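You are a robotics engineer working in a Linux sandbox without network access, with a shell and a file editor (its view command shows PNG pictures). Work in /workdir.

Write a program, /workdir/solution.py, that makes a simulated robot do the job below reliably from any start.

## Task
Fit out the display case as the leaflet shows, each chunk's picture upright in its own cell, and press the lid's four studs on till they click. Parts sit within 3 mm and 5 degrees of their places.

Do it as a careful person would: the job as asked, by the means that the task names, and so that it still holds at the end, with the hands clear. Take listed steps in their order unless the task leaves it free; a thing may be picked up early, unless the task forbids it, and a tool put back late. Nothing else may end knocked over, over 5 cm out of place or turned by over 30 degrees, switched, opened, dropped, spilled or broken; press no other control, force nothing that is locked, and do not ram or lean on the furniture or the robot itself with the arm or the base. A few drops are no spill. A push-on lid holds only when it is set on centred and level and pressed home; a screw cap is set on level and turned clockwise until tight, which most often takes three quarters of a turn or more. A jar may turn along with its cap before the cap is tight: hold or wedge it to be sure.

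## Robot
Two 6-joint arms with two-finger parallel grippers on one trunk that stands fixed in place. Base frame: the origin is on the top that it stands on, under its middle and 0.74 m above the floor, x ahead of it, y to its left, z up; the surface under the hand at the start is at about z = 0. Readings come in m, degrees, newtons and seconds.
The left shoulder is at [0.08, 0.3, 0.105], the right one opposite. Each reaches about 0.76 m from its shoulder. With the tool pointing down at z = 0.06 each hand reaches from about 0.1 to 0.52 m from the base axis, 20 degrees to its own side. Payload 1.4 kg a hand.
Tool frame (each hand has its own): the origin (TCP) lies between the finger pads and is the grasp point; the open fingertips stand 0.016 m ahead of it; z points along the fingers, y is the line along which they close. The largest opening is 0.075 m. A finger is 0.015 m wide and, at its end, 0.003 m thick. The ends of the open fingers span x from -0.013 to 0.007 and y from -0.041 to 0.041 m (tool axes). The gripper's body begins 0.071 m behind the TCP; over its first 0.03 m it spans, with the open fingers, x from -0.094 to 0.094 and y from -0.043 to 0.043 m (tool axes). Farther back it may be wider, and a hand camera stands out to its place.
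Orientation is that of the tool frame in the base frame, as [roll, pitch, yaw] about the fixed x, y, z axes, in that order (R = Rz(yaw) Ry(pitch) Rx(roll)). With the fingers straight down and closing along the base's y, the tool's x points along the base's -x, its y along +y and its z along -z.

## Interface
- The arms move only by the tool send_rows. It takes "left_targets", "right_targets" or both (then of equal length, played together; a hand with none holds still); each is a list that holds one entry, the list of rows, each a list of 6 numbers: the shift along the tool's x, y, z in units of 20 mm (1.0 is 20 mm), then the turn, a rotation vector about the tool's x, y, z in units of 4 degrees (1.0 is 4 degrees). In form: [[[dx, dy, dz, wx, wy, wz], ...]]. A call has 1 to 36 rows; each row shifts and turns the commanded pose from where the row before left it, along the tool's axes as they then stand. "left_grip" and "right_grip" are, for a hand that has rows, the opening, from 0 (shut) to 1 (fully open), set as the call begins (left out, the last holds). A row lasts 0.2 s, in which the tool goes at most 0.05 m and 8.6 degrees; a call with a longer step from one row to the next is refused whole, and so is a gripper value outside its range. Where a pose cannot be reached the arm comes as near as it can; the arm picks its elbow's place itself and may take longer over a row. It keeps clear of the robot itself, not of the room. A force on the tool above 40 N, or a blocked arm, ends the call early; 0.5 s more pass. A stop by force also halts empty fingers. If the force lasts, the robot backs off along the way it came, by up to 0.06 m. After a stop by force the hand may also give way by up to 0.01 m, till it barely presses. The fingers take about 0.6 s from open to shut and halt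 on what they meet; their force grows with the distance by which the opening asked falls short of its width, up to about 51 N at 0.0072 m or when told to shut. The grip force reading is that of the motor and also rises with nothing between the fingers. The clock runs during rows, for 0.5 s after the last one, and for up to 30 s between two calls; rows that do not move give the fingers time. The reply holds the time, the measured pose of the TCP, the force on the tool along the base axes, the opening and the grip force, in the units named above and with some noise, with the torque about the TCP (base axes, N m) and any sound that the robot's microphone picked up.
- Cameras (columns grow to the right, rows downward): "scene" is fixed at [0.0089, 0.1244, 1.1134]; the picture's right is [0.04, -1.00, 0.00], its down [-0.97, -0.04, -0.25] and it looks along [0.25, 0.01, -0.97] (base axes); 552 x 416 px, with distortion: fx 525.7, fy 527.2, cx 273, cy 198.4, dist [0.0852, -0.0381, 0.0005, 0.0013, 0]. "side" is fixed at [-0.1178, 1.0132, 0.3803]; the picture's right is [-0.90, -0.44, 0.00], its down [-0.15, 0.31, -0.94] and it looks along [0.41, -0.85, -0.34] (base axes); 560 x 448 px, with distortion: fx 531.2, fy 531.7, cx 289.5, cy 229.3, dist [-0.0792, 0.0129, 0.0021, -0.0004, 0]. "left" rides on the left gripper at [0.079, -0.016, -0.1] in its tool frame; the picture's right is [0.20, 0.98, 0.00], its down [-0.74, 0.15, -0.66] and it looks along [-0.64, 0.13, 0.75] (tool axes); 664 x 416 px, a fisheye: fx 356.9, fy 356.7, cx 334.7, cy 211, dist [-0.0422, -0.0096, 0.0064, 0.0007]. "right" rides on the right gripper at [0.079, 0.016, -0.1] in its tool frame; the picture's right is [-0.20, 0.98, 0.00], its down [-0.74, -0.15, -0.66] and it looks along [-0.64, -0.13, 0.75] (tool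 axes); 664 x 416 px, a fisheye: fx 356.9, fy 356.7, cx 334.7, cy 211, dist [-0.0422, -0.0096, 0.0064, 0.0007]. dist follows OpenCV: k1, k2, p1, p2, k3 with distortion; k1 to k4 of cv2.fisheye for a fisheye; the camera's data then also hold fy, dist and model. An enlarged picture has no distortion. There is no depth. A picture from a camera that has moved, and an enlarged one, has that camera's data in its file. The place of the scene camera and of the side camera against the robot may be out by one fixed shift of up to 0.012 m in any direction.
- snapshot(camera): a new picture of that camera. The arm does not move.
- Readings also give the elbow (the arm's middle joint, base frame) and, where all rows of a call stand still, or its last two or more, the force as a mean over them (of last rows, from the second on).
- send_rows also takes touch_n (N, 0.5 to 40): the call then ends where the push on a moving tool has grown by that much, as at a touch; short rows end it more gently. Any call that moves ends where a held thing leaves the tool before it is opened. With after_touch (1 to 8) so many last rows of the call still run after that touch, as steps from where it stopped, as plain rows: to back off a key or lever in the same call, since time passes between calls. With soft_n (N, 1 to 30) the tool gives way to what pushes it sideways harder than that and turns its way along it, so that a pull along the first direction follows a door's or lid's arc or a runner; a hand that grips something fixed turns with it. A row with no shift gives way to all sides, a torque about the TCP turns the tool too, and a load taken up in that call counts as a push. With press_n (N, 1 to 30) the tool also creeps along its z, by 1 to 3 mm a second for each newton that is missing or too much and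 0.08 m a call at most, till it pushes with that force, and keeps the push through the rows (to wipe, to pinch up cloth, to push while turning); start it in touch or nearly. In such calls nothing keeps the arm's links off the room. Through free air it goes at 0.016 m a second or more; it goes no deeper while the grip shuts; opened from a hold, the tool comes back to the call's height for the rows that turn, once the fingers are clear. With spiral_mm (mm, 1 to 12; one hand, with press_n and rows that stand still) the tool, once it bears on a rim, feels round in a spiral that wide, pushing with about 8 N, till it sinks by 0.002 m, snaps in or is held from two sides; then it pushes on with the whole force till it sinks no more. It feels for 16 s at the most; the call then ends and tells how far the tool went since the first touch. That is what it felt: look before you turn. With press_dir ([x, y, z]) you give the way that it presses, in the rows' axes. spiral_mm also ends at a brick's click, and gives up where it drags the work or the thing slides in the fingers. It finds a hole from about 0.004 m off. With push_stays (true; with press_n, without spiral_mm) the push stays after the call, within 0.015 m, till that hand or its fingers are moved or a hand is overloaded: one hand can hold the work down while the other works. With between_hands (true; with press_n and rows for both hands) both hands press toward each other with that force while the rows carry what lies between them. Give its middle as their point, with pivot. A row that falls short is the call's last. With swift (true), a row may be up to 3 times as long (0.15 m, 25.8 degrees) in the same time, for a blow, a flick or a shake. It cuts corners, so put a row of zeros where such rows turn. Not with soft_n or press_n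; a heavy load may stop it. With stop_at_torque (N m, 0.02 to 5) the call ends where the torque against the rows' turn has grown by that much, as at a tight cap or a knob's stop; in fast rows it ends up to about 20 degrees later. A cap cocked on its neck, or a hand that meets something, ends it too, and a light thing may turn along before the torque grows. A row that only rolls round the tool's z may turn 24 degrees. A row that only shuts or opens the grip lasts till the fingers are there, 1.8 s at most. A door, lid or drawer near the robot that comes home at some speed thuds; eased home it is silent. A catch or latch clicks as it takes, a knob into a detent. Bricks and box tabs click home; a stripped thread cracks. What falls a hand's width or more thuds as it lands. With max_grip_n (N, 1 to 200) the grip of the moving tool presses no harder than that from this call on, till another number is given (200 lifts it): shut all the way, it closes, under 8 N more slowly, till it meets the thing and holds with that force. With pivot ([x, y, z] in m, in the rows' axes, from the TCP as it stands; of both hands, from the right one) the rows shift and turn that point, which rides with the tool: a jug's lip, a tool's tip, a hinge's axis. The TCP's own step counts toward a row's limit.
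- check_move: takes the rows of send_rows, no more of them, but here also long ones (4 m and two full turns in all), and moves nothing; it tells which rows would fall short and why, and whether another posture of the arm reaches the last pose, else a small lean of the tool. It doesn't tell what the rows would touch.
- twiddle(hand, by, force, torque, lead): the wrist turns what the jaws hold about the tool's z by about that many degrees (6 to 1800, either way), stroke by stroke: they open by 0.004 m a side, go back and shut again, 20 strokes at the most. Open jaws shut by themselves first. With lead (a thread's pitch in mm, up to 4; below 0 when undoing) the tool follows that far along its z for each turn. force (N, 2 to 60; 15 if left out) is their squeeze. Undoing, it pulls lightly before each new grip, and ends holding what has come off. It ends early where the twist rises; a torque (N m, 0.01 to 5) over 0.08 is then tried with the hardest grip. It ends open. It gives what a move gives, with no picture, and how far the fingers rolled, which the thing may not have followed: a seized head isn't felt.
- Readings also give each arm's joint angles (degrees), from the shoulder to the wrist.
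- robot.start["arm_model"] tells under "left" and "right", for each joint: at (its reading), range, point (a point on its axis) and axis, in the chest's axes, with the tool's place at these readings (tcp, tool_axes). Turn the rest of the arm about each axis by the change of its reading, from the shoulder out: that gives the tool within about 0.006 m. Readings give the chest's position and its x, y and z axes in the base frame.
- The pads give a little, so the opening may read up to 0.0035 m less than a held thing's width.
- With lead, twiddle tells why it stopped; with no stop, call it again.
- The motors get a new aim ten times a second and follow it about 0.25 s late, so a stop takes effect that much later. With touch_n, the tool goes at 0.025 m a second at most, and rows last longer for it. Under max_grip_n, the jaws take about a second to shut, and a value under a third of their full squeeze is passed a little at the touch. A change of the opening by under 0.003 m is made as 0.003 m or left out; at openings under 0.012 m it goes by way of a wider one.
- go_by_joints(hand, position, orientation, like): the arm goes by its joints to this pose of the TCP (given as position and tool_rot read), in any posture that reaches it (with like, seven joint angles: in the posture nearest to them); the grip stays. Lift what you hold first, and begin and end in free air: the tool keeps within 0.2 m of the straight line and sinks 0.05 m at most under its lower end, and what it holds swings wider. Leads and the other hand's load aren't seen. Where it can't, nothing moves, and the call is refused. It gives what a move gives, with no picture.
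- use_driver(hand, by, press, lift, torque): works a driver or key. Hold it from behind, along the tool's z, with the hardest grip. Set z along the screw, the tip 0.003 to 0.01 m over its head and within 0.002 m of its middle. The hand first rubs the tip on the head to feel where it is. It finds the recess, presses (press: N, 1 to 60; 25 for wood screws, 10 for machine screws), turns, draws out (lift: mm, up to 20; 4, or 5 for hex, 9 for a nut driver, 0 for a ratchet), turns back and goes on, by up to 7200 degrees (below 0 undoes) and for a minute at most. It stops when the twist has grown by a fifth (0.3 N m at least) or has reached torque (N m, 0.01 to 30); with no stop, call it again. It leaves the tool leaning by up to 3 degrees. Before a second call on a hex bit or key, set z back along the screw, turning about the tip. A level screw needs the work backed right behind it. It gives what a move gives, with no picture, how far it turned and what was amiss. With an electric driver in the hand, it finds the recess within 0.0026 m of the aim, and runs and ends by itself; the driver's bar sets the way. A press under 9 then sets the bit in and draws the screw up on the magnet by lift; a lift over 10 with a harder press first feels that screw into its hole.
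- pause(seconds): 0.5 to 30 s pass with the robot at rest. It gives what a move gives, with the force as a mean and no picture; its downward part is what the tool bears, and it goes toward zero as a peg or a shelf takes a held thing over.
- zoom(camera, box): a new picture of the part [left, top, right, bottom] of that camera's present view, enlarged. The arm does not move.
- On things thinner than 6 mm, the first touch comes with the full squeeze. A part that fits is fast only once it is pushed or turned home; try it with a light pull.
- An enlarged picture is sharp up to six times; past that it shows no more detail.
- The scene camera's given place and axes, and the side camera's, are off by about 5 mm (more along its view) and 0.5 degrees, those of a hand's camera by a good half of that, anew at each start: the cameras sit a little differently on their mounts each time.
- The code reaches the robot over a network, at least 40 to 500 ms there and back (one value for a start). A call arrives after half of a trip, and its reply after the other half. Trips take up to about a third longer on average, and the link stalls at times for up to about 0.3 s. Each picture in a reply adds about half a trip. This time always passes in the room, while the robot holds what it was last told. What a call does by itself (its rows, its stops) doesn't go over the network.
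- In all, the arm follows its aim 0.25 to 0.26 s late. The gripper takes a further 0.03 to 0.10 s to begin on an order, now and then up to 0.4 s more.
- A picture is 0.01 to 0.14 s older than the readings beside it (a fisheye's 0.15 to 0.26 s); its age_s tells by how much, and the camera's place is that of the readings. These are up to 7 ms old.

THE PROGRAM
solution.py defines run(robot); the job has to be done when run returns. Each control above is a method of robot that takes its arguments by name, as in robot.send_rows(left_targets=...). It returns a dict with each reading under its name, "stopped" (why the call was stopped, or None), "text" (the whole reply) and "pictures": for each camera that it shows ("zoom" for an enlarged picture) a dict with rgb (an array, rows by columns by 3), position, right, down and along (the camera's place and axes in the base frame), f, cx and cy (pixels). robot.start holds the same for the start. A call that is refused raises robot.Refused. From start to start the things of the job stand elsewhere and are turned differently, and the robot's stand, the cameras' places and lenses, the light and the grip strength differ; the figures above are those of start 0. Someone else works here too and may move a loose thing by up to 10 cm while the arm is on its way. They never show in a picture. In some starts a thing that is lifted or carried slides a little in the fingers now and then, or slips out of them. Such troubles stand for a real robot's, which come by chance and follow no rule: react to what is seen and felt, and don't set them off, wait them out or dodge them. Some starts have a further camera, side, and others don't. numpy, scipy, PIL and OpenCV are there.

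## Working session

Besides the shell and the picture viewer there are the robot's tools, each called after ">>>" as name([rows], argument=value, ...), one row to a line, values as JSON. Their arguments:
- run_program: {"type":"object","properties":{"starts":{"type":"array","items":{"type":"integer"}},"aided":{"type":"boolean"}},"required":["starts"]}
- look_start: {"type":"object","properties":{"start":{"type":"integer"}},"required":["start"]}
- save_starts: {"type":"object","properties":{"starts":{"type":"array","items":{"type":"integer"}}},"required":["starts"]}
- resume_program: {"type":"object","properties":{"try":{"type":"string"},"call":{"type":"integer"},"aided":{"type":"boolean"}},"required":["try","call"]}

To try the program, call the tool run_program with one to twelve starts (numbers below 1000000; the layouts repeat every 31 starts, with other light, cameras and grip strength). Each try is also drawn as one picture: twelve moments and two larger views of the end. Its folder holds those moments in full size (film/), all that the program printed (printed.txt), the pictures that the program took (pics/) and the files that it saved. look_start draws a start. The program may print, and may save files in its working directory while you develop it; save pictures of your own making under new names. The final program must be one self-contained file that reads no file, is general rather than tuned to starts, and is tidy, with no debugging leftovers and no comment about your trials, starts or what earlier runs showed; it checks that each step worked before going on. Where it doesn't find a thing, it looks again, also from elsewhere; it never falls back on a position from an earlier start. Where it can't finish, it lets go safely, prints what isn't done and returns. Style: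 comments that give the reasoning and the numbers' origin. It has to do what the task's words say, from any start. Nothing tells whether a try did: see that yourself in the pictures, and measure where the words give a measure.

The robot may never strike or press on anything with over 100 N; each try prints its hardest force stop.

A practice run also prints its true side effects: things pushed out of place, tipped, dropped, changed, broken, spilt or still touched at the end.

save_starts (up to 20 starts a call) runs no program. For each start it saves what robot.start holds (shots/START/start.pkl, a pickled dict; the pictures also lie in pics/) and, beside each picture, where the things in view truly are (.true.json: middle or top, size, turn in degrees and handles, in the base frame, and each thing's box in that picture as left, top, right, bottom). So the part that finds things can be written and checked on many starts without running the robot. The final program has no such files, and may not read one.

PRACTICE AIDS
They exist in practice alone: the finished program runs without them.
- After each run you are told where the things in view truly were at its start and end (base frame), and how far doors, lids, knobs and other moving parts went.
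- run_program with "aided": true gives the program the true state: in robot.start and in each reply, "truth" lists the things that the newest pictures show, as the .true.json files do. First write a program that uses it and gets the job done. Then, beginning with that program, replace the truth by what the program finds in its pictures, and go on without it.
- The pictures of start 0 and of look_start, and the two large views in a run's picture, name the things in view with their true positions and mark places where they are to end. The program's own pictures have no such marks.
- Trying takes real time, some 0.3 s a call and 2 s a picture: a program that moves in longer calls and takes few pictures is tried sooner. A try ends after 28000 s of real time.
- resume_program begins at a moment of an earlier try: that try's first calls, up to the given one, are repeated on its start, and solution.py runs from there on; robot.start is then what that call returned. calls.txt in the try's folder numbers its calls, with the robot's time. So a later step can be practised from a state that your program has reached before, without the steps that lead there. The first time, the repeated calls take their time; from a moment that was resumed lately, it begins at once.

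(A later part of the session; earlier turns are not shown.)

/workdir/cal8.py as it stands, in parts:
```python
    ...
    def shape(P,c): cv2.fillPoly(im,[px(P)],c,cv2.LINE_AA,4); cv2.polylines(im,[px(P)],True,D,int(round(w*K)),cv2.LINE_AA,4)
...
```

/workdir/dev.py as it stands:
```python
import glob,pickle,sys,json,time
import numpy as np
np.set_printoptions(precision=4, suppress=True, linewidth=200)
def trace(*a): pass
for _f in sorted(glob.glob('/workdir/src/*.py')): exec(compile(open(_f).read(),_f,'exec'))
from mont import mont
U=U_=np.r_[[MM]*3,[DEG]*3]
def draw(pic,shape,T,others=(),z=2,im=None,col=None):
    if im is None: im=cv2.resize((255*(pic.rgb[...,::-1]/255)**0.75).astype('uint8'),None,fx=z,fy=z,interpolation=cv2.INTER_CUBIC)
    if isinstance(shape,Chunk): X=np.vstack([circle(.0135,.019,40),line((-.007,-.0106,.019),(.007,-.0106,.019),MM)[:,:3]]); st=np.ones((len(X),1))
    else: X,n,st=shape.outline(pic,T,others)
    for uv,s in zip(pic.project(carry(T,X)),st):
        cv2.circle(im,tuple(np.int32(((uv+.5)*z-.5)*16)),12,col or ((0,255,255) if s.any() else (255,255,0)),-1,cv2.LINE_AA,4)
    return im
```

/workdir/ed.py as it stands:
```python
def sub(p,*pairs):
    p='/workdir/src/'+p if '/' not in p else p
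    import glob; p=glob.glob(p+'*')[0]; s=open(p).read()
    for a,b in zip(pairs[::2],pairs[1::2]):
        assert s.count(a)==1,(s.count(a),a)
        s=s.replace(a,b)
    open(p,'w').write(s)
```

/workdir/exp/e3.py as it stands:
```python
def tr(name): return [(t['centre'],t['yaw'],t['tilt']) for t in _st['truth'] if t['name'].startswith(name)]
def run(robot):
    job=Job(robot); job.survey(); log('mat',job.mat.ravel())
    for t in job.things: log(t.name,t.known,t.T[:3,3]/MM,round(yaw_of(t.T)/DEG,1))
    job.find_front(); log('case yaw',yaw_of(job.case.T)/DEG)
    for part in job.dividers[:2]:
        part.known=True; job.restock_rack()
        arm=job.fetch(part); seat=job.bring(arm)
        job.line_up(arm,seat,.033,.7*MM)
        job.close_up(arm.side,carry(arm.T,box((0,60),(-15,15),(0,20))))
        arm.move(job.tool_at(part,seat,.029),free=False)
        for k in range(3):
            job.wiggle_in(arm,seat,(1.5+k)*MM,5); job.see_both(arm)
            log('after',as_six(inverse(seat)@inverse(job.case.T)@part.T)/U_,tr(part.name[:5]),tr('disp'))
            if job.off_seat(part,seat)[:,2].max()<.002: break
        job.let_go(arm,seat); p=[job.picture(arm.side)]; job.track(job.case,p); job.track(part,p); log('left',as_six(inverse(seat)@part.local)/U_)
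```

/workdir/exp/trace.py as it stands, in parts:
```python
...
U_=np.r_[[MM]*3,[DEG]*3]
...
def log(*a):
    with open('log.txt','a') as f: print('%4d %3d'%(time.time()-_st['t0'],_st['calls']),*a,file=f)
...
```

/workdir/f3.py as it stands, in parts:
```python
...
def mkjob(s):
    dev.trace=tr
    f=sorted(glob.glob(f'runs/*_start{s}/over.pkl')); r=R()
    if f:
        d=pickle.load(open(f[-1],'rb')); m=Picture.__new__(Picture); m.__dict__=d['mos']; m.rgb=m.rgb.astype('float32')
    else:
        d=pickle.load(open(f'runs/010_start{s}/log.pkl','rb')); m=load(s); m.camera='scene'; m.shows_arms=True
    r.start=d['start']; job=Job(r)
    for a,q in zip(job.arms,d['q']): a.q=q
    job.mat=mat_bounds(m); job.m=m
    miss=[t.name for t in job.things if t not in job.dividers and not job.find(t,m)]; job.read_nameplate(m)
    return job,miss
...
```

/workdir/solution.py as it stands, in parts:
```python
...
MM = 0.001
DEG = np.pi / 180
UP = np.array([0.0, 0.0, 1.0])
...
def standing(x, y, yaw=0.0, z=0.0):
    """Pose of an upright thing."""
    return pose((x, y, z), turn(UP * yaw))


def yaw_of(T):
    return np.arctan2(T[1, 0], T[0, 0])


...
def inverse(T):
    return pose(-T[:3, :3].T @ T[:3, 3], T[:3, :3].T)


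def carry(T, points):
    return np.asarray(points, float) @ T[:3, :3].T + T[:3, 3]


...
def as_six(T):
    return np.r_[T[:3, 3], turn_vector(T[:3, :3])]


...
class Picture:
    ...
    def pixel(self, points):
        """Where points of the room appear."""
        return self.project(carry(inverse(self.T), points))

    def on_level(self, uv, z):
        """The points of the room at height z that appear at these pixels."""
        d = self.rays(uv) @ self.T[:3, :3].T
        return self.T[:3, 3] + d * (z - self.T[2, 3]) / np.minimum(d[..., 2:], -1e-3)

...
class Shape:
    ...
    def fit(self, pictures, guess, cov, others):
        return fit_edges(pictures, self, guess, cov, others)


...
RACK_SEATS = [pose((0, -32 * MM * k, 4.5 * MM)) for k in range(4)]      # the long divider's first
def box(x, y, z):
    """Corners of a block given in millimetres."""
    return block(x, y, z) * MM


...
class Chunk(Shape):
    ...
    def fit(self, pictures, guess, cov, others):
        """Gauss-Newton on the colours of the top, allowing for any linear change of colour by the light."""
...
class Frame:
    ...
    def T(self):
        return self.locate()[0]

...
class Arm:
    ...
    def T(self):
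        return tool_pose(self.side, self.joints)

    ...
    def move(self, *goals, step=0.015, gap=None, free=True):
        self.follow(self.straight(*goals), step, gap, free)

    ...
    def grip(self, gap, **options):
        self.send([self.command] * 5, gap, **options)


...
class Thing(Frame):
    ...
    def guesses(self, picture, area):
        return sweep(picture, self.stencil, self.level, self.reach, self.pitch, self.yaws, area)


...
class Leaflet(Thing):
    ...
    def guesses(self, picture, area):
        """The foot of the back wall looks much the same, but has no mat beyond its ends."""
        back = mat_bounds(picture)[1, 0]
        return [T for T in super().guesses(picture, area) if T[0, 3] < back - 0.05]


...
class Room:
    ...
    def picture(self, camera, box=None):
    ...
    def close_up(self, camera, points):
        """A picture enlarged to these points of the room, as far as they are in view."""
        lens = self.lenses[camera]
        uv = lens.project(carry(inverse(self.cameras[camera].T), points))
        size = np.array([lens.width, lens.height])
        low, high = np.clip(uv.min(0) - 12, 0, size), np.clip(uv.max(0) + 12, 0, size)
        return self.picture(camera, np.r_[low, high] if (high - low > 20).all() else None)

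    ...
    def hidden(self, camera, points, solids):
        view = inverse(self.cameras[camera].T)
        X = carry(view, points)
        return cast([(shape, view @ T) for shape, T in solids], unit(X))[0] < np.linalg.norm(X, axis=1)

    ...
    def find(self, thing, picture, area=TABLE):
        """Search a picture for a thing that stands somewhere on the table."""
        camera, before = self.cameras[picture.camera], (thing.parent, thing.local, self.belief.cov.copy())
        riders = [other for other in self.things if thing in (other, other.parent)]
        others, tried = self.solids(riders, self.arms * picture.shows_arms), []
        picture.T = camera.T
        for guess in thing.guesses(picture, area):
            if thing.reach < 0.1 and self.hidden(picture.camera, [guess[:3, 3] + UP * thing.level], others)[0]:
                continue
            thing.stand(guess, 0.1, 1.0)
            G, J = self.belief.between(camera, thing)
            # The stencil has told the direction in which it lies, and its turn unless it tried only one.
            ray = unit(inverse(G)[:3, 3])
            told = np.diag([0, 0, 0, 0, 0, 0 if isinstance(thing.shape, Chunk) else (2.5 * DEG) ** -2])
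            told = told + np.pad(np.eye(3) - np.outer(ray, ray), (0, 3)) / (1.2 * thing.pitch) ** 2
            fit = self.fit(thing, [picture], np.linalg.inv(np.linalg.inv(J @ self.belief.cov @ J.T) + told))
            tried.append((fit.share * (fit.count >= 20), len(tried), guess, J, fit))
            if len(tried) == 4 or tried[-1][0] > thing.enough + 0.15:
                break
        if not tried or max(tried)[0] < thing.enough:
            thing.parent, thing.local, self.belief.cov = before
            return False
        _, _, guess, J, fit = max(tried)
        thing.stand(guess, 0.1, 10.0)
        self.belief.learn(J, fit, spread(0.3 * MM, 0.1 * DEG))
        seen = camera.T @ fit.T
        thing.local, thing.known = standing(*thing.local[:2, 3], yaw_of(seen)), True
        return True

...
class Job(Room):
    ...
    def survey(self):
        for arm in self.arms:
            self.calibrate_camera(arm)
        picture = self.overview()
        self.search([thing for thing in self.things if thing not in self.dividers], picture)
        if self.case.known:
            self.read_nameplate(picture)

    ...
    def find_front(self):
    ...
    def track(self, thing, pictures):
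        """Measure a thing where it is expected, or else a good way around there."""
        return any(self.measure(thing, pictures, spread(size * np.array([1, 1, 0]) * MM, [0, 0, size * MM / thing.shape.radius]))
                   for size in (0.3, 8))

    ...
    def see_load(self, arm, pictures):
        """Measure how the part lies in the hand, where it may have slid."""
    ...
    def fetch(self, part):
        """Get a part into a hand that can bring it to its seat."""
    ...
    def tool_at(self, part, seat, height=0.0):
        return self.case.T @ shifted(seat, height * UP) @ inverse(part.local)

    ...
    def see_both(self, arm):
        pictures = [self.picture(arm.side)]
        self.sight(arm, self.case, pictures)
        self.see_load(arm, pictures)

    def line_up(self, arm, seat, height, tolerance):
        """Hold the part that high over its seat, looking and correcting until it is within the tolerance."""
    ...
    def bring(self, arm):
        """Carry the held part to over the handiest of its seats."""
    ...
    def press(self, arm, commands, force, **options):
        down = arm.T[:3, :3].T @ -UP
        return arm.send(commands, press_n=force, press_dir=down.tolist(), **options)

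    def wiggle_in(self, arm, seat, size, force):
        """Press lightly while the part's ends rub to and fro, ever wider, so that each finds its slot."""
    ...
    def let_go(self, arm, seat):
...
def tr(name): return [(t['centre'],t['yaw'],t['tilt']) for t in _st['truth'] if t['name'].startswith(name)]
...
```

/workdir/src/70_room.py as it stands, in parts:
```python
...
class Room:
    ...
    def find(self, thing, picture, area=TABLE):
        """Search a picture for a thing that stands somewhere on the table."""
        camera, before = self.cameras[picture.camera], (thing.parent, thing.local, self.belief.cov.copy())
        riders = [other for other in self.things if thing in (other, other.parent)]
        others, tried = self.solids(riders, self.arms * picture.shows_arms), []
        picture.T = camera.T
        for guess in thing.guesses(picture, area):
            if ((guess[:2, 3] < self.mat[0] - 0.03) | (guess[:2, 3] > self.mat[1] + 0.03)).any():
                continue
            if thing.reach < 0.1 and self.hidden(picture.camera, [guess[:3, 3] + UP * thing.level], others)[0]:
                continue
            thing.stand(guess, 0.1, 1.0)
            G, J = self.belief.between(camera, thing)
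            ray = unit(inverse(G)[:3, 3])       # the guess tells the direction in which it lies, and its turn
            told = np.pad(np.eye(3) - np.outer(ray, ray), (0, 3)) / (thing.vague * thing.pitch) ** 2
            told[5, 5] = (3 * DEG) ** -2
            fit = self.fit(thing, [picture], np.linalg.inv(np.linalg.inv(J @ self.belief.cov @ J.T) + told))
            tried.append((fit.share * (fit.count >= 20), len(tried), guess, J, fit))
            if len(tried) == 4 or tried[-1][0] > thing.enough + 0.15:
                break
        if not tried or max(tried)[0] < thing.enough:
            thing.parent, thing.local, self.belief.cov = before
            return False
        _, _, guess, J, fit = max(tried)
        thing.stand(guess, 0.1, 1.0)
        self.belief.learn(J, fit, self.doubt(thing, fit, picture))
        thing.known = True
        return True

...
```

```bash
cd /workdir && python - <<'E'
from ed import sub
sub('70','''            if ((guess[:2, 3] < self.mat[0] - 0.03) | (guess[:2, 3] > self.mat[1] + 0.03)).any():
                continue
            if thing.reach < 0.1 and self.hidden(picture.camera, [guess[:3, 3] + UP * thing.level], others)[0]:
                continue
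''','''            if not possible(guess):
                continue
''','''        picture.T = camera.T
        for guess''','''        picture.T = camera.T

        def possible(T):
            """On the mat and, if it is small, not just a detail of some other thing."""
            behind = picture.on_level(picture.pixel(carry(T, [thing.shape.middle])), 5 * MM)
            return (((T[:2, 3] > self.mat[0] - 0.03) & (T[:2, 3] < self.mat[1] + 0.03)).all() and
                    (thing.shape.radius > 0.05 or not self.hidden(picture.camera, behind, others)[0]))

        for guess''','''fit.share * (fit.count >= 20), len''','''fit.share * (fit.count >= 20) * possible(camera.T @ fit.T), len''')
sub('/workdir/f3.py',"m.shows_arms=True","m.shows_arms=False")
E
cat src/*.py exp/trace.py exp/e3.py > solution.py; python f3.py 4 16 20 22 24 29
```

```text
4 29s miss ['red chunk', 'yellow chunk', 'blue chunk', 'pink chunk', 'green chunk', 'black chunk', 'orange chunk', 'purple chunk', 'lid', 'stud 4'] err [5. 3.] +-0 rac 0.53 rac 0.37 rac 0.12 rac 0.14 bla 0.44 stu 1.00 stu 1.00 stu 1.00 stu 0.47 stu 0.56 stu 0.98 stu 0.21 NP 0.02
16 26s miss ['case', 'red chunk'] err [-2.  1.] +-1 cas 0.54 cas 0.11 cas 0.13 cas 0.34 stu 0.95 stu 0.98 stu 0.97 stu 0.94 NP -0.08
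20 28s miss ['pink chunk', 'green chunk'] err [-1. -1.] +-2 stu 0.71 stu 0.95 stu 0.71 stu 0.86 stu 0.71 stu 0.65 stu 0.15 stu 0.12 stu 0.79
22 28s miss ['green chunk', 'black chunk'] err [ 4. -1.] +-1 stu 1.00 stu 1.00 stu 0.95 stu 0.82
24 27s miss ['blue chunk'] err [ 1. -0.] +-3 stu 1.00 stu 0.83 stu 1.00 stu 0.83 NP 0.04
29 27s miss ['rack'] err [-2. -5.] +-3 rac 0.18 rac 0.21 rac 0.14 rac 0.19 stu 1.00 stu 0.97 stu 1.00 stu 1.00 NP 0.42
```

>>> run_program(starts=[5,3,1,7], aided=true)

```text
start 5: the program ran to its end; ended at 243 s after 84 calls; force stops 0; side effects: none; picture: runs/013_start5/film.png
truly, at the start (base frame, m): display case middle [0.342, 0.188, 0.024], turned -88.0 degrees; long divider middle [0.322, 0.544, 0.019], turned -91.0 degrees; short divider middle [0.226, 0.545, 0.019], turned -91.0 degrees; short divider middle [0.258, 0.545, 0.019], turned -91.0 degrees; short divider middle [0.29, 0.544, 0.019], turned -91.0 degrees; red painted chunk middle [0.326, -0.333, 0.01], turned -21.0 degrees; yellow painted chunk middle [0.218, 0.158, 0.01], turned -108.0 degrees; blue painted chunk middle [0.232, -0.264, 0.01], turned 55.0 degrees; pink painted chunk middle [0.486, 0.115, 0.01], turned 65.0 degrees; green painted chunk middle [0.221, -0.134, 0.01], turned 19.0 degrees; black painted chunk middle [0.129, 0.025, 0.01], turned -56.0 degrees; orange painted chunk middle [0.186, -0.188, 0.01], turned 5.0 degrees; purple painted chunk middle [0.143, 0.145, 0.01], turned 35.0 degrees; clear lid middle [0.554, -0.128, 0.012], turned 145.0 degrees; press stud middle [0.403, 0.579, 0.008], turned -13.0 degrees; press stud middle [0.449, 0.211, 0.008], turned -87.0 degrees
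truly, at the end (base frame, m): display case middle [0.342, 0.188, 0.024], turned -88.0 degrees; long divider middle [0.342, 0.188, 0.022], turned -88.0 degrees; short divider middle [0.227, 0.545, 0.019], turned -90.0 degrees; short divider middle [0.259, 0.545, 0.019], turned -91.0 degrees; short divider middle [0.342, 0.188, 0.022], turned -178.0 degrees; red painted chunk middle [0.326, -0.333, 0.01], turned -21.0 degrees; yellow painted chunk middle [0.218, 0.158, 0.01], turned -108.0 degrees; blue painted chunk middle [0.232, -0.264, 0.01], turned 55.0 degrees; pink painted chunk middle [0.486, 0.115, 0.01], turned 65.0 degrees; green painted chunk middle [0.221, -0.134, 0.01], turned 19.0 degrees; black painted chunk middle [0.129, 0.025, 0.01], turned -56.0 degrees; orange painted chunk middle [0.186, -0.188, 0.01], turned 5.0 degrees; purple painted chunk middle [0.143, 0.145, 0.01], turned 35.0 degrees; clear lid middle [0.554, -0.128, 0.012], turned 145.0 degrees; press stud middle [0.403, 0.579, 0.008], turned -13.0 degrees; press stud middle [0.449, 0.211, 0.008], turned -87.0 degrees

start 3: the program crashed; ended at 148 s after 64 calls; force stops 0; side effects: case short1 is still touched; picture: runs/013_start3/film.png
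truly, at the start (base frame, m): display case middle [0.329, 0.183, 0.024], turned 47.0 degrees; long divider middle [0.358, 0.52, 0.019], turned -90.0 degrees; short divider middle [0.262, 0.52, 0.019], turned -90.0 degrees; short divider middle [0.294, 0.52, 0.019], turned -90.0 degrees; short divider middle [0.326, 0.52, 0.019], turned -90.0 degrees; red painted chunk middle [0.217, -0.201, 0.01], turned 177.0 degrees; yellow painted chunk middle [0.333, -0.162, 0.01], turned -55.0 degrees; blue painted chunk middle [0.266, -0.124, 0.01], turned 14.0 degrees; pink painted chunk middle [0.345, -0.345, 0.01], turned -103.0 degrees; green painted chunk middle [0.212, -0.269, 0.01], turned 17.0 degrees; black painted chunk middle [0.321, -0.025, 0.01], turned 51.0 degrees; orange painted chunk middle [0.173, -0.093, 0.01], turned 142.0 degrees; purple painted chunk middle [0.254, -0.03, 0.01], turned -106.0 degrees; clear lid middle [0.528, -0.166, 0.012], turned -126.0 degrees; press stud middle [0.45, 0.398, 0.008], turned 136.0 degrees; press stud middle [0.324, 0.685, 0.008], turned -68.0 degrees
truly, at the end (base frame, m): display case middle [0.329, 0.183, 0.024], turned 47.0 degrees; long divider middle [0.358, 0.52, 0.019], turned -90.0 degrees; short divider middle [0.329, 0.18, 0.022], turned -133.0 degrees; short divider middle [0.296, 0.521, 0.086], turned -90.0 degrees; short divider middle [0.326, 0.52, 0.019], turned -90.0 degrees; red painted chunk middle [0.217, -0.201, 0.01], turned 177.0 degrees; yellow painted chunk middle [0.333, -0.162, 0.01], turned -55.0 degrees; blue painted chunk middle [0.266, -0.124, 0.01], turned 14.0 degrees; pink painted chunk middle [0.345, -0.345, 0.01], turned -103.0 degrees; green painted chunk middle [0.212,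 -0.269, 0.01], turned 17.0 degrees; black painted chunk middle [0.321, -0.025, 0.01], turned 51.0 degrees; orange painted chunk middle [0.173, -0.093, 0.01], turned 142.0 degrees; purple painted chunk middle [0.254, -0.03, 0.01], turned -106.0 degrees; clear lid middle [0.528, -0.166, 0.012], turned -126.0 degrees; press stud middle [0.45, 0.398, 0.008], turned 136.0 degrees; press stud middle [0.324, 0.685, 0.008], turned -68.0 degrees
Traceback (most recent call last):
  File "solution.py", line 1854, in run
    arm=job.fetch(part); seat=job.bring(arm)
  File "solution.py", line 1741, in fetch
    self.take(arm, part, grip)
    ~~~~~~~~~^^^^^^^^^^^^^^^^^
  File "solution.py", line 1703, in take
    self.see_load(arm, [self.picture(arm.side)])
    ~~~~~~~~~~~~~^^^^^^^^^^^^^^^^^^^^^^^^^^^^^^^
  File "solution.py", line 1724, in see_load
    raise Setback(f"the {part.name} is not in the hand as it was")
<run_path>.Setback: the short divider 1 is not in the hand as it was

start 1: the program crashed; ended at 60 s after 34 calls; force stops 0; side effects: case long is still touched; picture: runs/013_start1/film.png
truly, at the start (base frame, m): display case middle [0.324, 0.163, 0.024], turned 95.0 degrees; long divider middle [0.276, 0.564, 0.019], turned -72.0 degrees; short divider middle [0.185, 0.535, 0.019], turned -72.0 degrees; short divider middle [0.215, 0.545, 0.019], turned -72.0 degrees; short divider middle [0.246, 0.555, 0.019], turned -72.0 degrees; red painted chunk middle [0.346, -0.095, 0.01], turned 104.0 degrees; yellow painted chunk middle [0.403, -0.307, 0.01], turned 31.0 degrees; blue painted chunk middle [0.127, -0.156, 0.01], turned -120.0 degrees; pink painted chunk middle [0.147, 0.204, 0.01], turned 130.0 degrees; green painted chunk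 middle [0.461, 0.051, 0.01], turned -102.0 degrees; black painted chunk middle [0.097, 0.061, 0.01], turned -80.0 degrees; orange painted chunk middle [0.376, -0.229, 0.01], turned 106.0 degrees; purple painted chunk middle [0.182, 0.075, 0.01], turned -81.0 degrees; clear lid middle [0.557, -0.104, 0.012], turned -175.0 degrees; press stud middle [0.46, 0.257, 0.008], turned 160.0 degrees; press stud middle [0.172, 0.362, 0.008], turned 110.0 degrees
truly, at the end (base frame, m): display case middle [0.324, 0.163, 0.024], turned 95.0 degrees; long divider middle [0.277, 0.564, 0.089], turned -72.0 degrees; short divider middle [0.185, 0.534, 0.019], turned -72.0 degrees; short divider middle [0.216, 0.544, 0.019], turned -72.0 degrees; short divider middle [0.247, 0.554, 0.019], turned -72.0 degrees; red painted chunk middle [0.346, -0.095, 0.01], turned 104.0 degrees; yellow painted chunk middle [0.403, -0.307, 0.01], turned 31.0 degrees; blue painted chunk middle [0.127, -0.156, 0.01], turned -120.0 degrees; pink painted chunk middle [0.147, 0.204, 0.01], turned 130.0 degrees; green painted chunk middle [0.461, 0.051, 0.01], turned -102.0 degrees; black painted chunk middle [0.097, 0.061, 0.01], turned -80.0 degrees; orange painted chunk middle [0.376, -0.229, 0.01], turned 106.0 degrees; purple painted chunk middle [0.182, 0.075, 0.01], turned -81.0 degrees; clear lid middle [0.557, -0.104, 0.012], turned -175.0 degrees; press stud middle [0.46, 0.257, 0.008], turned 160.0 degrees; press stud middle [0.172, 0.362, 0.008], turned 110.0 degrees
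Traceback (most recent call last):
  File "solution.py", line 1854, in run
    arm=job.fetch(part); seat=job.bring(arm)
  File "solution.py", line 1741, in fetch
    self.take(arm, part, grip)
    ~~~~~~~~~^^^^^^^^^^^^^^^^^
  File "solution.py", line 1703, in take
    self.see_load(arm, [self.picture(arm.side)])
    ~~~~~~~~~~~~~^^^^^^^^^^^^^^^^^^^^^^^^^^^^^^^
  File "solution.py", line 1724, in see_load
    raise Setback(f"the {part.name} is not in the hand as it was")
<run_path>.Setback: the long divider is not in the hand as it was

start 7: the program ran to its end; ended at 156 s after 74 calls; force stops 0; side effects: none; picture: runs/013_start7/film.png
truly, at the start (base frame, m): display case middle [0.348, 0.169, 0.024], turned -94.0 degrees; long divider middle [0.221, 0.484, 0.019], turned -100.0 degrees; short divider middle [0.126, 0.5, 0.019], turned -100.0 degrees; short divider middle [0.158, 0.495, 0.019], turned -100.0 degrees; short divider middle [0.189, 0.489, 0.019], turned -100.0 degrees; red painted chunk middle [0.311, -0.186, 0.01], turned -4.0 degrees; yellow painted chunk middle [0.132, -0.041, 0.01], turned -69.0 degrees; blue painted chunk middle [0.206, -0.11, 0.01], turned 154.0 degrees; pink painted chunk middle [0.372, -0.208, 0.01], turned -61.0 degrees; green painted chunk middle [0.481, 0.054, 0.01], turned -34.0 degrees; black painted chunk middle [0.482, 0.216, 0.01], turned -120.0 degrees; orange painted chunk middle [0.364, -0.064, 0.01], turned 119.0 degrees; purple painted chunk middle [0.229, -0.036, 0.01], turned -69.0 degrees; clear lid middle [0.581, -0.163, 0.012], turned 65.0 degrees; press stud middle [0.44, 0.464, 0.008], turned 92.0 degrees; press stud middle [0.428, 0.381, 0.008], turned 123.0 degrees
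truly, at the end (base frame, m): display case middle [0.348, 0.169, 0.024], turned -94.0 degrees; long divider middle [0.348, 0.169, 0.022], turned -94.0 degrees; short divider middle [0.126, 0.5, 0.019], turned -100.0 degrees; short divider middle [0.158, 0.495, 0.019], turned -100.0 degrees; short divider middle [0.348, 0.169, 0.022], turned 176.0 degrees; red painted chunk middle [0.311, -0.186, 0.01], turned -4.0 degrees; yellow painted chunk middle [0.132, -0.041, 0.01], turned -69.0 degrees; blue painted chunk middle [0.206, -0.11, 0.01], turned 154.0 degrees; pink painted chunk middle [0.372, -0.208, 0.01], turned -61.0 degrees; green painted chunk middle [0.481, 0.054, 0.01], turned -34.0 degrees; black painted chunk middle [0.482, 0.216, 0.01], turned -120.0 degrees; orange painted chunk middle [0.364, -0.064, 0.01], turned 119.0 degrees; purple painted chunk middle [0.229, -0.036, 0.01], turned -69.0 degrees; clear lid middle [0.581, -0.163, 0.012], turned 65.0 degrees; press stud middle [0.44, 0.464, 0.008], turned 92.0 degrees; press stud middle [0.428, 0.381, 0.008], turned 123.0 degrees
```

```bash
cd /workdir && sed -n '/plan long/,$p' runs/013_start7/log.txt | grep -v "in hand" | cut -c1-250 | sed 's/ sd .*//' | sed -n '14,200p'
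```

```text
 108  37   send l 13 {} [345.8 182.6 105.9] F [0.64, -0.34, -0.32] gap 0.0052 
 109  38   fit#51 case left 1 share 0.84 n 292 d [ 1.15  1.42 -1.13  0.21 -0.44  0.01]
 109  38   fit#52 long divider left 1 share 0.96 n 51 d [ 0.   -0.42 -0.14 -0.78  0.16 -0.  ]
 113  39   send l 16 {} [347.8 182.4  67.5] F [1.5, 0.0, 0.0] gap 0.0052 
 114  40   fit#53 case left 1 share 0.83 n 262 d [ 0.26  0.11 -0.03  0.16 -0.46 -0.02]
 114  40   fit#54 long divider left 1 share 0.96 n 52 d [-0.05 -0.13 -0.05 -0.36  0.15  0.03]
 114  40 line up [ 0.08 -0.56 34.53 -0.33  0.47 -0.  ] 0.5623241306731636
 116  42   send l 4 {} [348.4 183.3  61.5] F [0.7, -0.44, 0.03] gap 0.0052 
 125  43   send l 33 {'press_n': 5} [348.6 182.8  32.2] F [-1.06, 1.28, 6.67] gap 0.0052 
 126  44   fit#55 case left 1 share 0.84 n 227 d [-0.1   0.26 -0.54 -0.   -0.27 -0.1 ]
 126  44   fit#56 long divider left 1 share 0.83 n 44 d [ 0.17  0.    0.64 -0.13 -0.36 -0.03]
 126  44 after [ 0.53  0.42  0.61  0.38 -0.83  0.18] [([0.348, 0.169, 0.022], -94.0, 1)] [([0.348, 0.169, 0.024], -94.0, 0)]
 136  45   send l 33 {'press_n': 5} [349.  183.   32.3] F [-0.13, 0.15, 7.11] gap 0.0052 
 137  46   fit#57 case left 1 share 0.85 n 231 d [ 0.05  0.17 -0.06 -0.02 -0.22  0.1 ]
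 137  46   fit#58 long divider left 1 share 0.84 n 45 d [ 0.07  0.03  0.37 -0.13 -0.12 -0.01]
 137  46 after [ 0.29  0.51  0.87 -0.15 -0.79  0.08] [([0.348, 0.169, 0.022], -94.0, 0)] [([0.348, 0.169, 0.024], -94.0, 0)]
 147  47   send l 33 {'press_n': 5} [348.8 182.7  32.5] F [0.74, -0.16, 7.12] gap 0.0052 
 148  48   fit#59 case left 1 share 0.85 n 230 d [ 0.21 -0.13  0.09  0.05 -0.17 -0.06]
 148  48   fit#60 long divider left 1 share 0.81 n 43 d [ 0.03  0.04  0.21 -0.11 -0.05  0.02]
 148  48 after [ 0.5   0.53  1.04  0.07 -0.7   0.04] [([0.348, 0.169, 0.022], -94.0, 1)] [([0.348, 0.169, 0.024], -94.0, 0)]
 150  49   send l 5 {'left_grip': 0.16} [348.9 182.2  32.9] F [0.1, 0.27, 0.19] gap 0.0122 
 152  50   send l 10 {} [349.4 182.1 103.5] F [-0.77, 0.24, -0.77] gap 0.0122 
 152  51   fit#61 case left 1 share 0.79 n 268 d [ 0.66 -0.58 -0.58 -0.04 -0.02 -0.07]
 152  51   fit#62 long divider left 1 share 0.67 n 63 d [-0.01 -0.14  0.85 -0.56  0.07  0.03]
 152  51 left [ 0.28  0.58  1.86 -0.29 -0.66  0.01]
 152  51 plan short divider 1 at [0.18 0.49 0.  ] cost 0.02 direct 0.02 left tilt 0 None
 154  52   send l 12 {'left_grip': 0.27} [175.9 466.9 107.1] F [0.92, 0.85, 0.2] gap 0.0203 
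 154  53   fit#63 rack left 1 share 0.77 n 264 d [-0.2  -0.1   0.78  0.11  0.14  0.07]
 155  53   fit#64 short divider 1 left 1 share 0.87 n 91 d [ 0.48  0.1   0.47 -0.29  0.1   0.19]
 156  54   send l 7 {} [179.4 468.8  57.5] F [-0.43, -0.42, 0.29] gap 0.0203 
 156  55   fit#65 rack left 1 share 0.92 n 245 d [ 0.51  0.45  0.84 -0.21  0.14 -0.09]
 156  55   fit#66 short divider 1 left 1 share 0.82 n 100 d [ 0.31  0.25  0.58 -0.24  0.27 -0.2 ]
 157  56   send l 6 {} [179.1 468.1  33.8] F [-0.63, -1.15, 0.07] gap 0.0203 
 157  56 at grasp [-0.44  0.02  0.16  0.44 -0.13  0.14]
 159  57   send l 5 {'left_grip': 0.0} [179.1 468.5  33.7] F [0.31, 0.64, 0.63] gap 0.0052 
 161  58   send l 9 {} [179.7 469.  104.3] F [-0.03, -0.41, -0.4] gap 0.0052 
 162  59   fit#67 short divider 1 left 1 share 0.68 n 43 d [ 0.22 -0.21  0.14 -0.35 -0.16  0.01]
 166  60   send l 16 {} [318.6 164.8 104.9] F [-2.09, 0.81, -0.72] gap 0.0052 
 166  61   fit#68 case left 1 share 0.87 n 557 d [-0.91 -0.7   0.1  -0.21 -0.16  0.18]
 167  61   fit#69 short divider 1 left 1 share 0.90 n 56 d [-0.66  0.08  0.98 -0.08  1.08 -0.05]
 170  62   send l 16 {} [320.6 168.   68.2] F [0.6, 0.4, 0.0] gap 0.0052 
 171  63   fit#70 case left 1 share 0.88 n 566 d [ 0.4  -0.41  0.65 -0.06 -0.24 -0.03]
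 171  63   fit#71 short divider 1 left 1 share 0.88 n 55 d [ 0.09  0.09  0.82 -0.12  0.42 -0.03]
 171  63 line up [-0.69 -1.09 33.12 -0.6   0.3  -0.19] 1.2993593333455733
 174  64   send l 14 {} [319.  167.5  67.7] F [0.3, 0.5, -1.1] gap 0.0052 
 174  65   fit#72 case left 1 share 0.89 n 559 d [ 0.25  0.06  0.45 -0.04 -0.18  0.07]
 174  65   fit#73 short divider 1 left 1 share 0.91 n 57 d [ 0.25  0.1   0.95 -0.13  0.28 -0.02]
 174  65 line up [ 1.3   0.05 32.93  0.24  0.09 -0.04] 1.3476585961665204
 177  66   send l 14 {} [320.1 168.3  68.3] F [1.0, -0.3, -0.4] gap 0.0052 
 178  67   fit#74 case left 1 share 0.88 n 564 d [-0.56  0.13  0.43 -0.1  -0.17  0.15]
 178  67   fit#75 short divider 1 left 1 share 0.92 n 58 d [ 0.26  0.11  0.57 -0.13  0.08 -0.04]
 178  67 line up [ 0.67 -0.27 33.71 -0.18 -0.13 -0.1 ] 0.6789630020615084
 180  69   send l 4 {} [320.7 168.2  64.9] F [-0.13, 0.17, 0.47] gap 0.0052 
 188  70   send l 33 {'press_n': 5} [320.6 167.5  35.3] F [-0.63, 0.56, 4.75] gap 0.0052 
 188  71   fit#76 case left 1 share 0.94 n 502 d [ 0.7  -0.17  0.08 -0.03 -0.09 -0.2 ]
 188  71   fit#77 short divider 1 left 1 share 0.89 n 23 d [ 0.18 -0.1   0.18 -0.23  0.32  0.06]
 188  71 after [-0.03 -0.06  1.35  0.02  0.19  0.05] [([0.126, 0.5, 0.019], -100.0, 0), ([0.158, 0.495, 0.019], -100.0, 0), ([0.348, 0.169, 0.022], 176.0, 0)] [([0.348, 0.169, 0.024], -94.0, 0)]
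 190  72   send l 5 {'left_grip': 0.16} [320.7 167.3  35.9] F [0.22, 0.01, 0.02] gap 0.0122 
 191  73   send l 9 {} [323.5 168.2 101.8] F [0.83, -0.51, -0.2] gap 0.0122 
 192  74   fit#78 case left 1 share 0.86 n 528 d [-1.42 -0.22  0.13 -0.09 -0.02  0.3 ]
 192  74   fit#79 short divider 1 left 1 share 0.73 n 52 d [ 0.07 -0.59  0.61  0.27  0.2   0.09]
 192  74 left [-0.09 -0.01  2.27  0.36  0.27  0.1 ]
```

```bash
cd /workdir && grep "rack\|divider" runs/013_start3/log.txt | cut -c1-150 | sed 's/ sd .*//' | head -20; tail -8 runs/013_start1/log.txt | cut -c1-170;  grep -h "line up\|after\|left \[" runs/013_start5/log.txt | cut -c1-200
```

```text
  23  22   fit#7 rack scene 1 share 0.61 n 563 d [ 3.67  7.92  1.75  0.07 -0.06 -0.13]
  98  28 rack True [252.96 520.63   0.  ] 89.9
  98  28 long divider False [252.97 520.63   4.5 ] 89.9
  98  28 short divider 1 False [284.96 520.58   4.5 ] 89.9
  98  28 short divider 2 False [316.96 520.52   4.5 ] 89.9
  98  28 short divider 3 False [348.96 520.46   4.5 ] 89.9
 101  30 plan long divider at [0.26 0.53 0.  ] cost 0.06 direct 0.06 left tilt 0 None
 104  32   fit#40 rack left 1 share 0.91 n 310 d [-2.81  1.9   4.59  0.47 -0.31  0.11]
 104  32   fit#41 long divider left 1 share 0.57 n 72 d [-0.2   0.13  0.82  0.34  0.01 -0.14]
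 106  34   fit#42 rack left 1 share 0.88 n 267 d [-0.13 -0.43  0.55  0.15  0.1  -0.22]
 106  34   fit#43 long divider left 1 share 0.64 n 72 d [-0.07  0.2   0.47  0.4   0.08 -0.17]
 112  39   fit#44 long divider left 1 share 0.62 n 36 d [-0.21 -0.1   1.04  0.19  0.59 -0.12]
 112  39 in hand long divider [  18.28   -0.06   25.36    0.11 -179.24    0.17]
 117  41   fit#46 long divider left 1 share 0.97 n 58 d [-0.03  0.11  0.15  0.41  0.09  0.01]
 117  41 in hand long divider [  17.74    0.05   25.77    0.02 -178.74    0.46]
 122  43   fit#48 long divider left 1 share 0.97 n 58 d [-0.06 -0.    0.19  0.14  0.16  0.03]
 122  43 in hand long divider [  17.52    0.07   25.88   -0.03 -178.4     0.52]
 126  45   fit#50 long divider left 1 share 0.98 n 59 d [-0.07 -0.03  0.34  0.08  0.14  0.04]
 126  45 in hand long divider [  17.45    0.05   25.69   -0.08 -178.22    0.55]
 137  49   fit#52 long divider left 1 share 0.83 n 49 d [-0.32 -0.05  0.61  0.    0.68 -0.06]
  84  29   fit#25 long divider left 1 share 0.65 n 58 d [ 0.16  0.45  0.36 -0.22 -0.07 -0.15] sd [1.47 0.35 0.85 0.66 0.56 0.09]
  85  30   send l 7 {} [279.1 569.1  33.8] F [-0.25, 0.13, 0.43] gap 0.0197 
  86  31   send l 4 {} [279.6 567.3  32.3] F [0.23, 2.72, 5.57] gap 0.0197 
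  86  31 at grasp [-0.51 -0.65 -0.02 -0.14  0.07 -0.05]
  88  32   send l 5 {'left_grip': 0.0} [278.7 566.   32. ] F [-0.17, 0.91, 5.73] gap 0.0053 
  92  33   send l 10 {} [279.5 565.9 103.7] F [0.13, -0.05, -1.07] gap 0.0053 
  93  34   fit#26 long divider left 1 share 0.37 n 20 d [ 0.01 -0.09  0.32  0.06  0.14  0.23] sd [2.21 0.17 1.17 0.3  1.2  0.24]
  93  34   fit#27 long divider left 1 share 0.15 n 8 d [ 2.6  -0.45 10.23  0.5  -5.8  -0.21] sd [4.67 0.38 2.13 0.57 2.43 0.44]
 195  45 line up [-2.08  1.32 32.45  0.13  0.31  0.39] 2.2491936399652097
 199  47 line up [-0.23  0.65 32.78 -0.06 -0.11  0.3 ] 1.3972482516000535
 203  49 line up [ 0.16 -0.92 33.29  0.04  0.1  -0.22] 1.4606942610071774
 207  51 line up [-0.54  0.39 31.41 -0.21  0.06  0.21] 0.9989405502762388
 221  55 after [ 2.24  0.29  0.91  0.15 -0.92  0.1 ] [([0.343, 0.187, 0.022], -88.0, 1)] [([0.342, 0.188, 0.024], -88.0, 0)]
 231  57 after [ 2.7   0.35  0.94  0.07 -1.1   0.06] [([0.343, 0.187, 0.022], -88.0, 1)] [([0.342, 0.188, 0.024], -88.0, 0)]
 241  59 after [ 2.16  0.39  1.14 -0.04 -0.97  0.02] [([0.343, 0.187, 0.022], -88.0, 1)] [([0.342, 0.188, 0.024], -88.0, 0)]
 245  62 left [ 1.42  0.38  0.51 -0.3  -0.65 -0.  ]
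 264  75 line up [ 0.24 -0.73 33.21 -0.2   0.31 -0.25] 1.0009164150117456
 267  77 line up [-0.08 -0.26 32.75 -0.14 -0.    0.  ] 0.26552225108022415
 278  81 after [ 0.13 -0.47  0.73  0.11  0.07 -0.2 ] [([0.227, 0.545, 0.019], -90.0, 0), ([0.259, 0.545, 0.019], -91.0, 0), ([0.342, 0.188, 0.022], -178.0, 0)] [([0.342, 0.188, 0.024], -88.0, 0)]
 280  84 left [ 0.41 -2.16  0.64 -2.08  0.01 -0.11]
```

```bash
cd /workdir && python - <<'E'
from ed import sub
sub('70','''class Leaflet(Thing):''','''    def guesses(self, picture, area):
        """But for the long divider's ends, it looks the same the other way round."""
        for T in super().guesses(picture, area):
            yield from (T, T @ standing(0, RACK_SEATS[3][1, 3], np.pi))


class Leaflet(Thing):''','''np.arange(0, 360, 5) * DEG, 0.45


''','''np.arange(0, 360, 5) * DEG, 0.5

''','if len(tried) == 4 or tried[-1][0] > thing.enough + 0.15:','if len(tried) == 6 or (len(tried) % 2 == 0 and max(tried)[0] > thing.enough + 0.15):')
sub('80','range(-10, 31, 5), 10, along=-18','range(-10, 31, 5), 12, along=-18')
sub('90','''        self.see_load(arm, [self.picture(arm.side)])

    def sight_part''','''
    def sight_part''','arm.grip(arm.gap + 7 * MM)','arm.grip(arm.gap + 6 * MM)')
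E
cat > exp/e4.py <<'E'
import traceback
def run(robot):
    try: go(robot)
    except Exception: log(traceback.format_exc())
def rel(job,part,seat): return as_six(inverse(seat)@inverse(job.case.T)@part.T)/U_
def go(robot):
    job=Job(robot); job.survey(); log('mat',job.mat.ravel())
    for t in job.things: log(t.name,t.known,t.T[:3,3]/MM,round(yaw_of(t.T)/DEG,1))
    job.find_front(); log('case yaw',yaw_of(job.case.T)/DEG)
    for part in job.chunks[3:5]+[job.lid]+job.studs:
        arm=job.fetch(part); seat=job.bring(arm)
        if part in job.chunks:
            arm.move(job.tool_at(part,seat,part.depth)); job.see_both(arm)
            arm.move(job.tool_at(part,seat,part.depth),job.tool_at(part,seat,.01))
            job.line_up(arm,seat,.003,1.2*MM)
            job.press(arm,[arm.command]*6,2)
        elif part is job.lid:
            job.line_up(arm,seat,.018,1*MM)
            arm.move(job.tool_at(part,seat,.013),free=False)
            job.wiggle_in(arm,seat,1.5*MM,4)
        else:
            job.line_up(arm,seat,.013,.6*MM)
            job.close_up(arm.side,carry(arm.T,box((-20,20),(-20,20),(0,40))))
            arm.move(job.tool_at(part,seat,.0095),free=False)
            k=job.studs.index(part)
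            if k%2==0: job.press(arm,[arm.command]*10,30,spiral_mm=3)
            else:
                for f in (3,8,15,22,30): job.press(arm,[arm.command]*8,f); log('f',f,rel(job,part,seat))
        job.see_both(arm); log('after',rel(job,part,seat),tr(part.name[:4]),tr('disp'))
        job.let_go(arm,seat); p=[job.picture(arm.side)]; job.track(job.case,p); job.track(part,p); log('left',rel(job,part,seat),tr(part.name[:4]),tr('press'),tr('clear'))
        job.close_up(arm.side,carry(part.T,box((-20,20),(-20,20),(0,20))))
E
cat src/*.py exp/trace.py exp/e4.py > solution.py
```

```text
(no output)
```

>>> run_program(starts=[5,3,1], aided=true)

```text
start 5: the program ran to its end; ended at 183 s after 51 calls; force stops 0; side effects: none; picture: runs/014_start5/film.png
truly, at the start (base frame, m): display case middle [0.342, 0.188, 0.024], turned -88.0 degrees; long divider middle [0.322, 0.544, 0.019], turned -91.0 degrees; short divider middle [0.226, 0.545, 0.019], turned -91.0 degrees; short divider middle [0.258, 0.545, 0.019], turned -91.0 degrees; short divider middle [0.29, 0.544, 0.019], turned -91.0 degrees; red painted chunk middle [0.326, -0.333, 0.01], turned -21.0 degrees; yellow painted chunk middle [0.218, 0.158, 0.01], turned -108.0 degrees; blue painted chunk middle [0.232, -0.264, 0.01], turned 55.0 degrees; pink painted chunk middle [0.486, 0.115, 0.01], turned 65.0 degrees; green painted chunk middle [0.221, -0.134, 0.01], turned 19.0 degrees; black painted chunk middle [0.129, 0.025, 0.01], turned -56.0 degrees; orange painted chunk middle [0.186, -0.188, 0.01], turned 5.0 degrees; purple painted chunk middle [0.143, 0.145, 0.01], turned 35.0 degrees; clear lid middle [0.554, -0.128, 0.012], turned 145.0 degrees; press stud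 middle [0.403, 0.579, 0.008], turned -13.0 degrees; press stud middle [0.449, 0.211, 0.008], turned -87.0 degrees
truly, at the end (base frame, m): display case middle [0.342, 0.188, 0.024], turned -88.0 degrees; long divider middle [0.322, 0.544, 0.019], turned -91.0 degrees; short divider middle [0.226, 0.545, 0.019], turned -91.0 degrees; short divider middle [0.258, 0.545, 0.019], turned -91.0 degrees; short divider middle [0.29, 0.544, 0.019], turned -91.0 degrees; red painted chunk middle [0.326, -0.333, 0.01], turned -21.0 degrees; yellow painted chunk middle [0.218, 0.158, 0.01], turned -108.0 degrees; blue painted chunk middle [0.232, -0.264, 0.01], turned 55.0 degrees; pink painted chunk middle [0.198, 0.078, 0.01], turned -60.0 degrees; green painted chunk middle [0.221, -0.134, 0.01], turned 19.0 degrees; black painted chunk middle [0.129, 0.025, 0.01], turned -56.0 degrees; orange painted chunk middle [0.186, -0.188, 0.01], turned 5.0 degrees; purple painted chunk middle [0.143, 0.145, 0.01], turned 35.0 degrees; clear lid middle [0.554, -0.128, 0.012], turned 145.0 degrees; press stud middle [0.403, 0.579, 0.008], turned -13.0 degrees; press stud middle [0.449, 0.211, 0.008], turned -87.0 degrees

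start 3: the program ran to its end; ended at 96 s after 40 calls; force stops 0; side effects: case pink is still touched; picture: runs/014_start3/film.png
truly, at the start (base frame, m): display case middle [0.329, 0.183, 0.024], turned 47.0 degrees; long divider middle [0.358, 0.52, 0.019], turned -90.0 degrees; short divider middle [0.262, 0.52, 0.019], turned -90.0 degrees; short divider middle [0.294, 0.52, 0.019], turned -90.0 degrees; short divider middle [0.326, 0.52, 0.019], turned -90.0 degrees; red painted chunk middle [0.217, -0.201, 0.01], turned 177.0 degrees; yellow painted chunk middle [0.333, -0.162, 0.01], turned -55.0 degrees; blue painted chunk middle [0.266, -0.124, 0.01], turned 14.0 degrees; pink painted chunk middle [0.345, -0.345, 0.01], turned -103.0 degrees; green painted chunk middle [0.212, -0.269, 0.01], turned 17.0 degrees; black painted chunk middle [0.321, -0.025, 0.01], turned 51.0 degrees; orange painted chunk middle [0.173, -0.093, 0.01], turned 142.0 degrees; purple painted chunk middle [0.254, -0.03, 0.01], turned -106.0 degrees; clear lid middle [0.528, -0.166, 0.012], turned -126.0 degrees; press stud middle [0.45, 0.398, 0.008], turned 136.0 degrees; press stud middle [0.324, 0.685, 0.008], turned -68.0 degrees
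truly, at the end (base frame, m): display case middle [0.329, 0.183, 0.024], turned 47.0 degrees; long divider middle [0.358, 0.52, 0.019], turned -90.0 degrees; short divider middle [0.262, 0.52, 0.019], turned -90.0 degrees; short divider middle [0.294, 0.52, 0.019], turned -90.0 degrees; short divider middle [0.326, 0.52, 0.019], turned -90.0 degrees; red painted chunk middle [0.217, -0.201, 0.01], turned 177.0 degrees; yellow painted chunk middle [0.333, -0.162, 0.01], turned -55.0 degrees; blue painted chunk middle [0.266, -0.124, 0.01], turned 14.0 degrees; pink painted chunk middle [0.17, 0.001, 0.1], turned 1.0 degrees; green painted chunk middle [0.212, -0.269, 0.01], turned 17.0 degrees; black painted chunk middle [0.321, -0.025, 0.01], turned 51.0 degrees; orange painted chunk middle [0.173, -0.093, 0.01], turned 142.0 degrees; purple painted chunk middle [0.254, -0.03, 0.01], turned -106.0 degrees; clear lid middle [0.528, -0.166, 0.012], turned -126.0 degrees; press stud middle [0.45, 0.398, 0.008], turned 136.0 degrees; press stud middle [0.324, 0.685, 0.008], turned -68.0 degrees

start 1: the program ran to its end; ended at 94 s after 33 calls; force stops 0; side effects: none; picture: runs/014_start1/film.png
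truly, at the start (base frame, m): display case middle [0.324, 0.163, 0.024], turned 95.0 degrees; long divider middle [0.276, 0.564, 0.019], turned -72.0 degrees; short divider middle [0.185, 0.535, 0.019], turned -72.0 degrees; short divider middle [0.215, 0.545, 0.019], turned -72.0 degrees; short divider middle [0.246, 0.555, 0.019], turned -72.0 degrees; red painted chunk middle [0.346, -0.095, 0.01], turned 104.0 degrees; yellow painted chunk middle [0.403, -0.307, 0.01], turned 31.0 degrees; blue painted chunk middle [0.127, -0.156, 0.01], turned -120.0 degrees; pink painted chunk middle [0.147, 0.204, 0.01], turned 130.0 degrees; green painted chunk middle [0.461, 0.051, 0.01], turned -102.0 degrees; black painted chunk middle [0.097, 0.061, 0.01], turned -80.0 degrees; orange painted chunk middle [0.376, -0.229, 0.01], turned 106.0 degrees; purple painted chunk middle [0.182, 0.075, 0.01], turned -81.0 degrees; clear lid middle [0.557, -0.104, 0.012], turned -175.0 degrees; press stud middle [0.46, 0.257, 0.008], turned 160.0 degrees; press stud middle [0.172, 0.362, 0.008], turned 110.0 degrees
truly, at the end (base frame, m): display case middle [0.324, 0.163, 0.024], turned 95.0 degrees; long divider middle [0.276, 0.564, 0.019], turned -72.0 degrees; short divider middle [0.185, 0.535, 0.019], turned -72.0 degrees; short divider middle [0.215, 0.545, 0.019], turned -72.0 degrees; short divider middle [0.246, 0.555, 0.019], turned -72.0 degrees; red painted chunk middle [0.346, -0.095, 0.01], turned 104.0 degrees; yellow painted chunk middle [0.403, -0.307, 0.01], turned 31.0 degrees; blue painted chunk middle [0.127, -0.156, 0.01], turned -120.0 degrees; pink painted chunk middle [0.147, 0.204, 0.01], turned 130.0 degrees; green painted chunk middle [0.461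, 0.051, 0.01], turned -102.0 degrees; black painted chunk middle [0.097, 0.061, 0.01], turned -80.0 degrees; orange painted chunk middle [0.376, -0.229, 0.01], turned 106.0 degrees; purple painted chunk middle [0.182, 0.075, 0.01], turned -81.0 degrees; clear lid middle [0.557, -0.104, 0.012], turned -175.0 degrees; press stud middle [0.46, 0.257, 0.008], turned 160.0 degrees; press stud middle [0.172, 0.362, 0.008], turned 110.0 degrees
```

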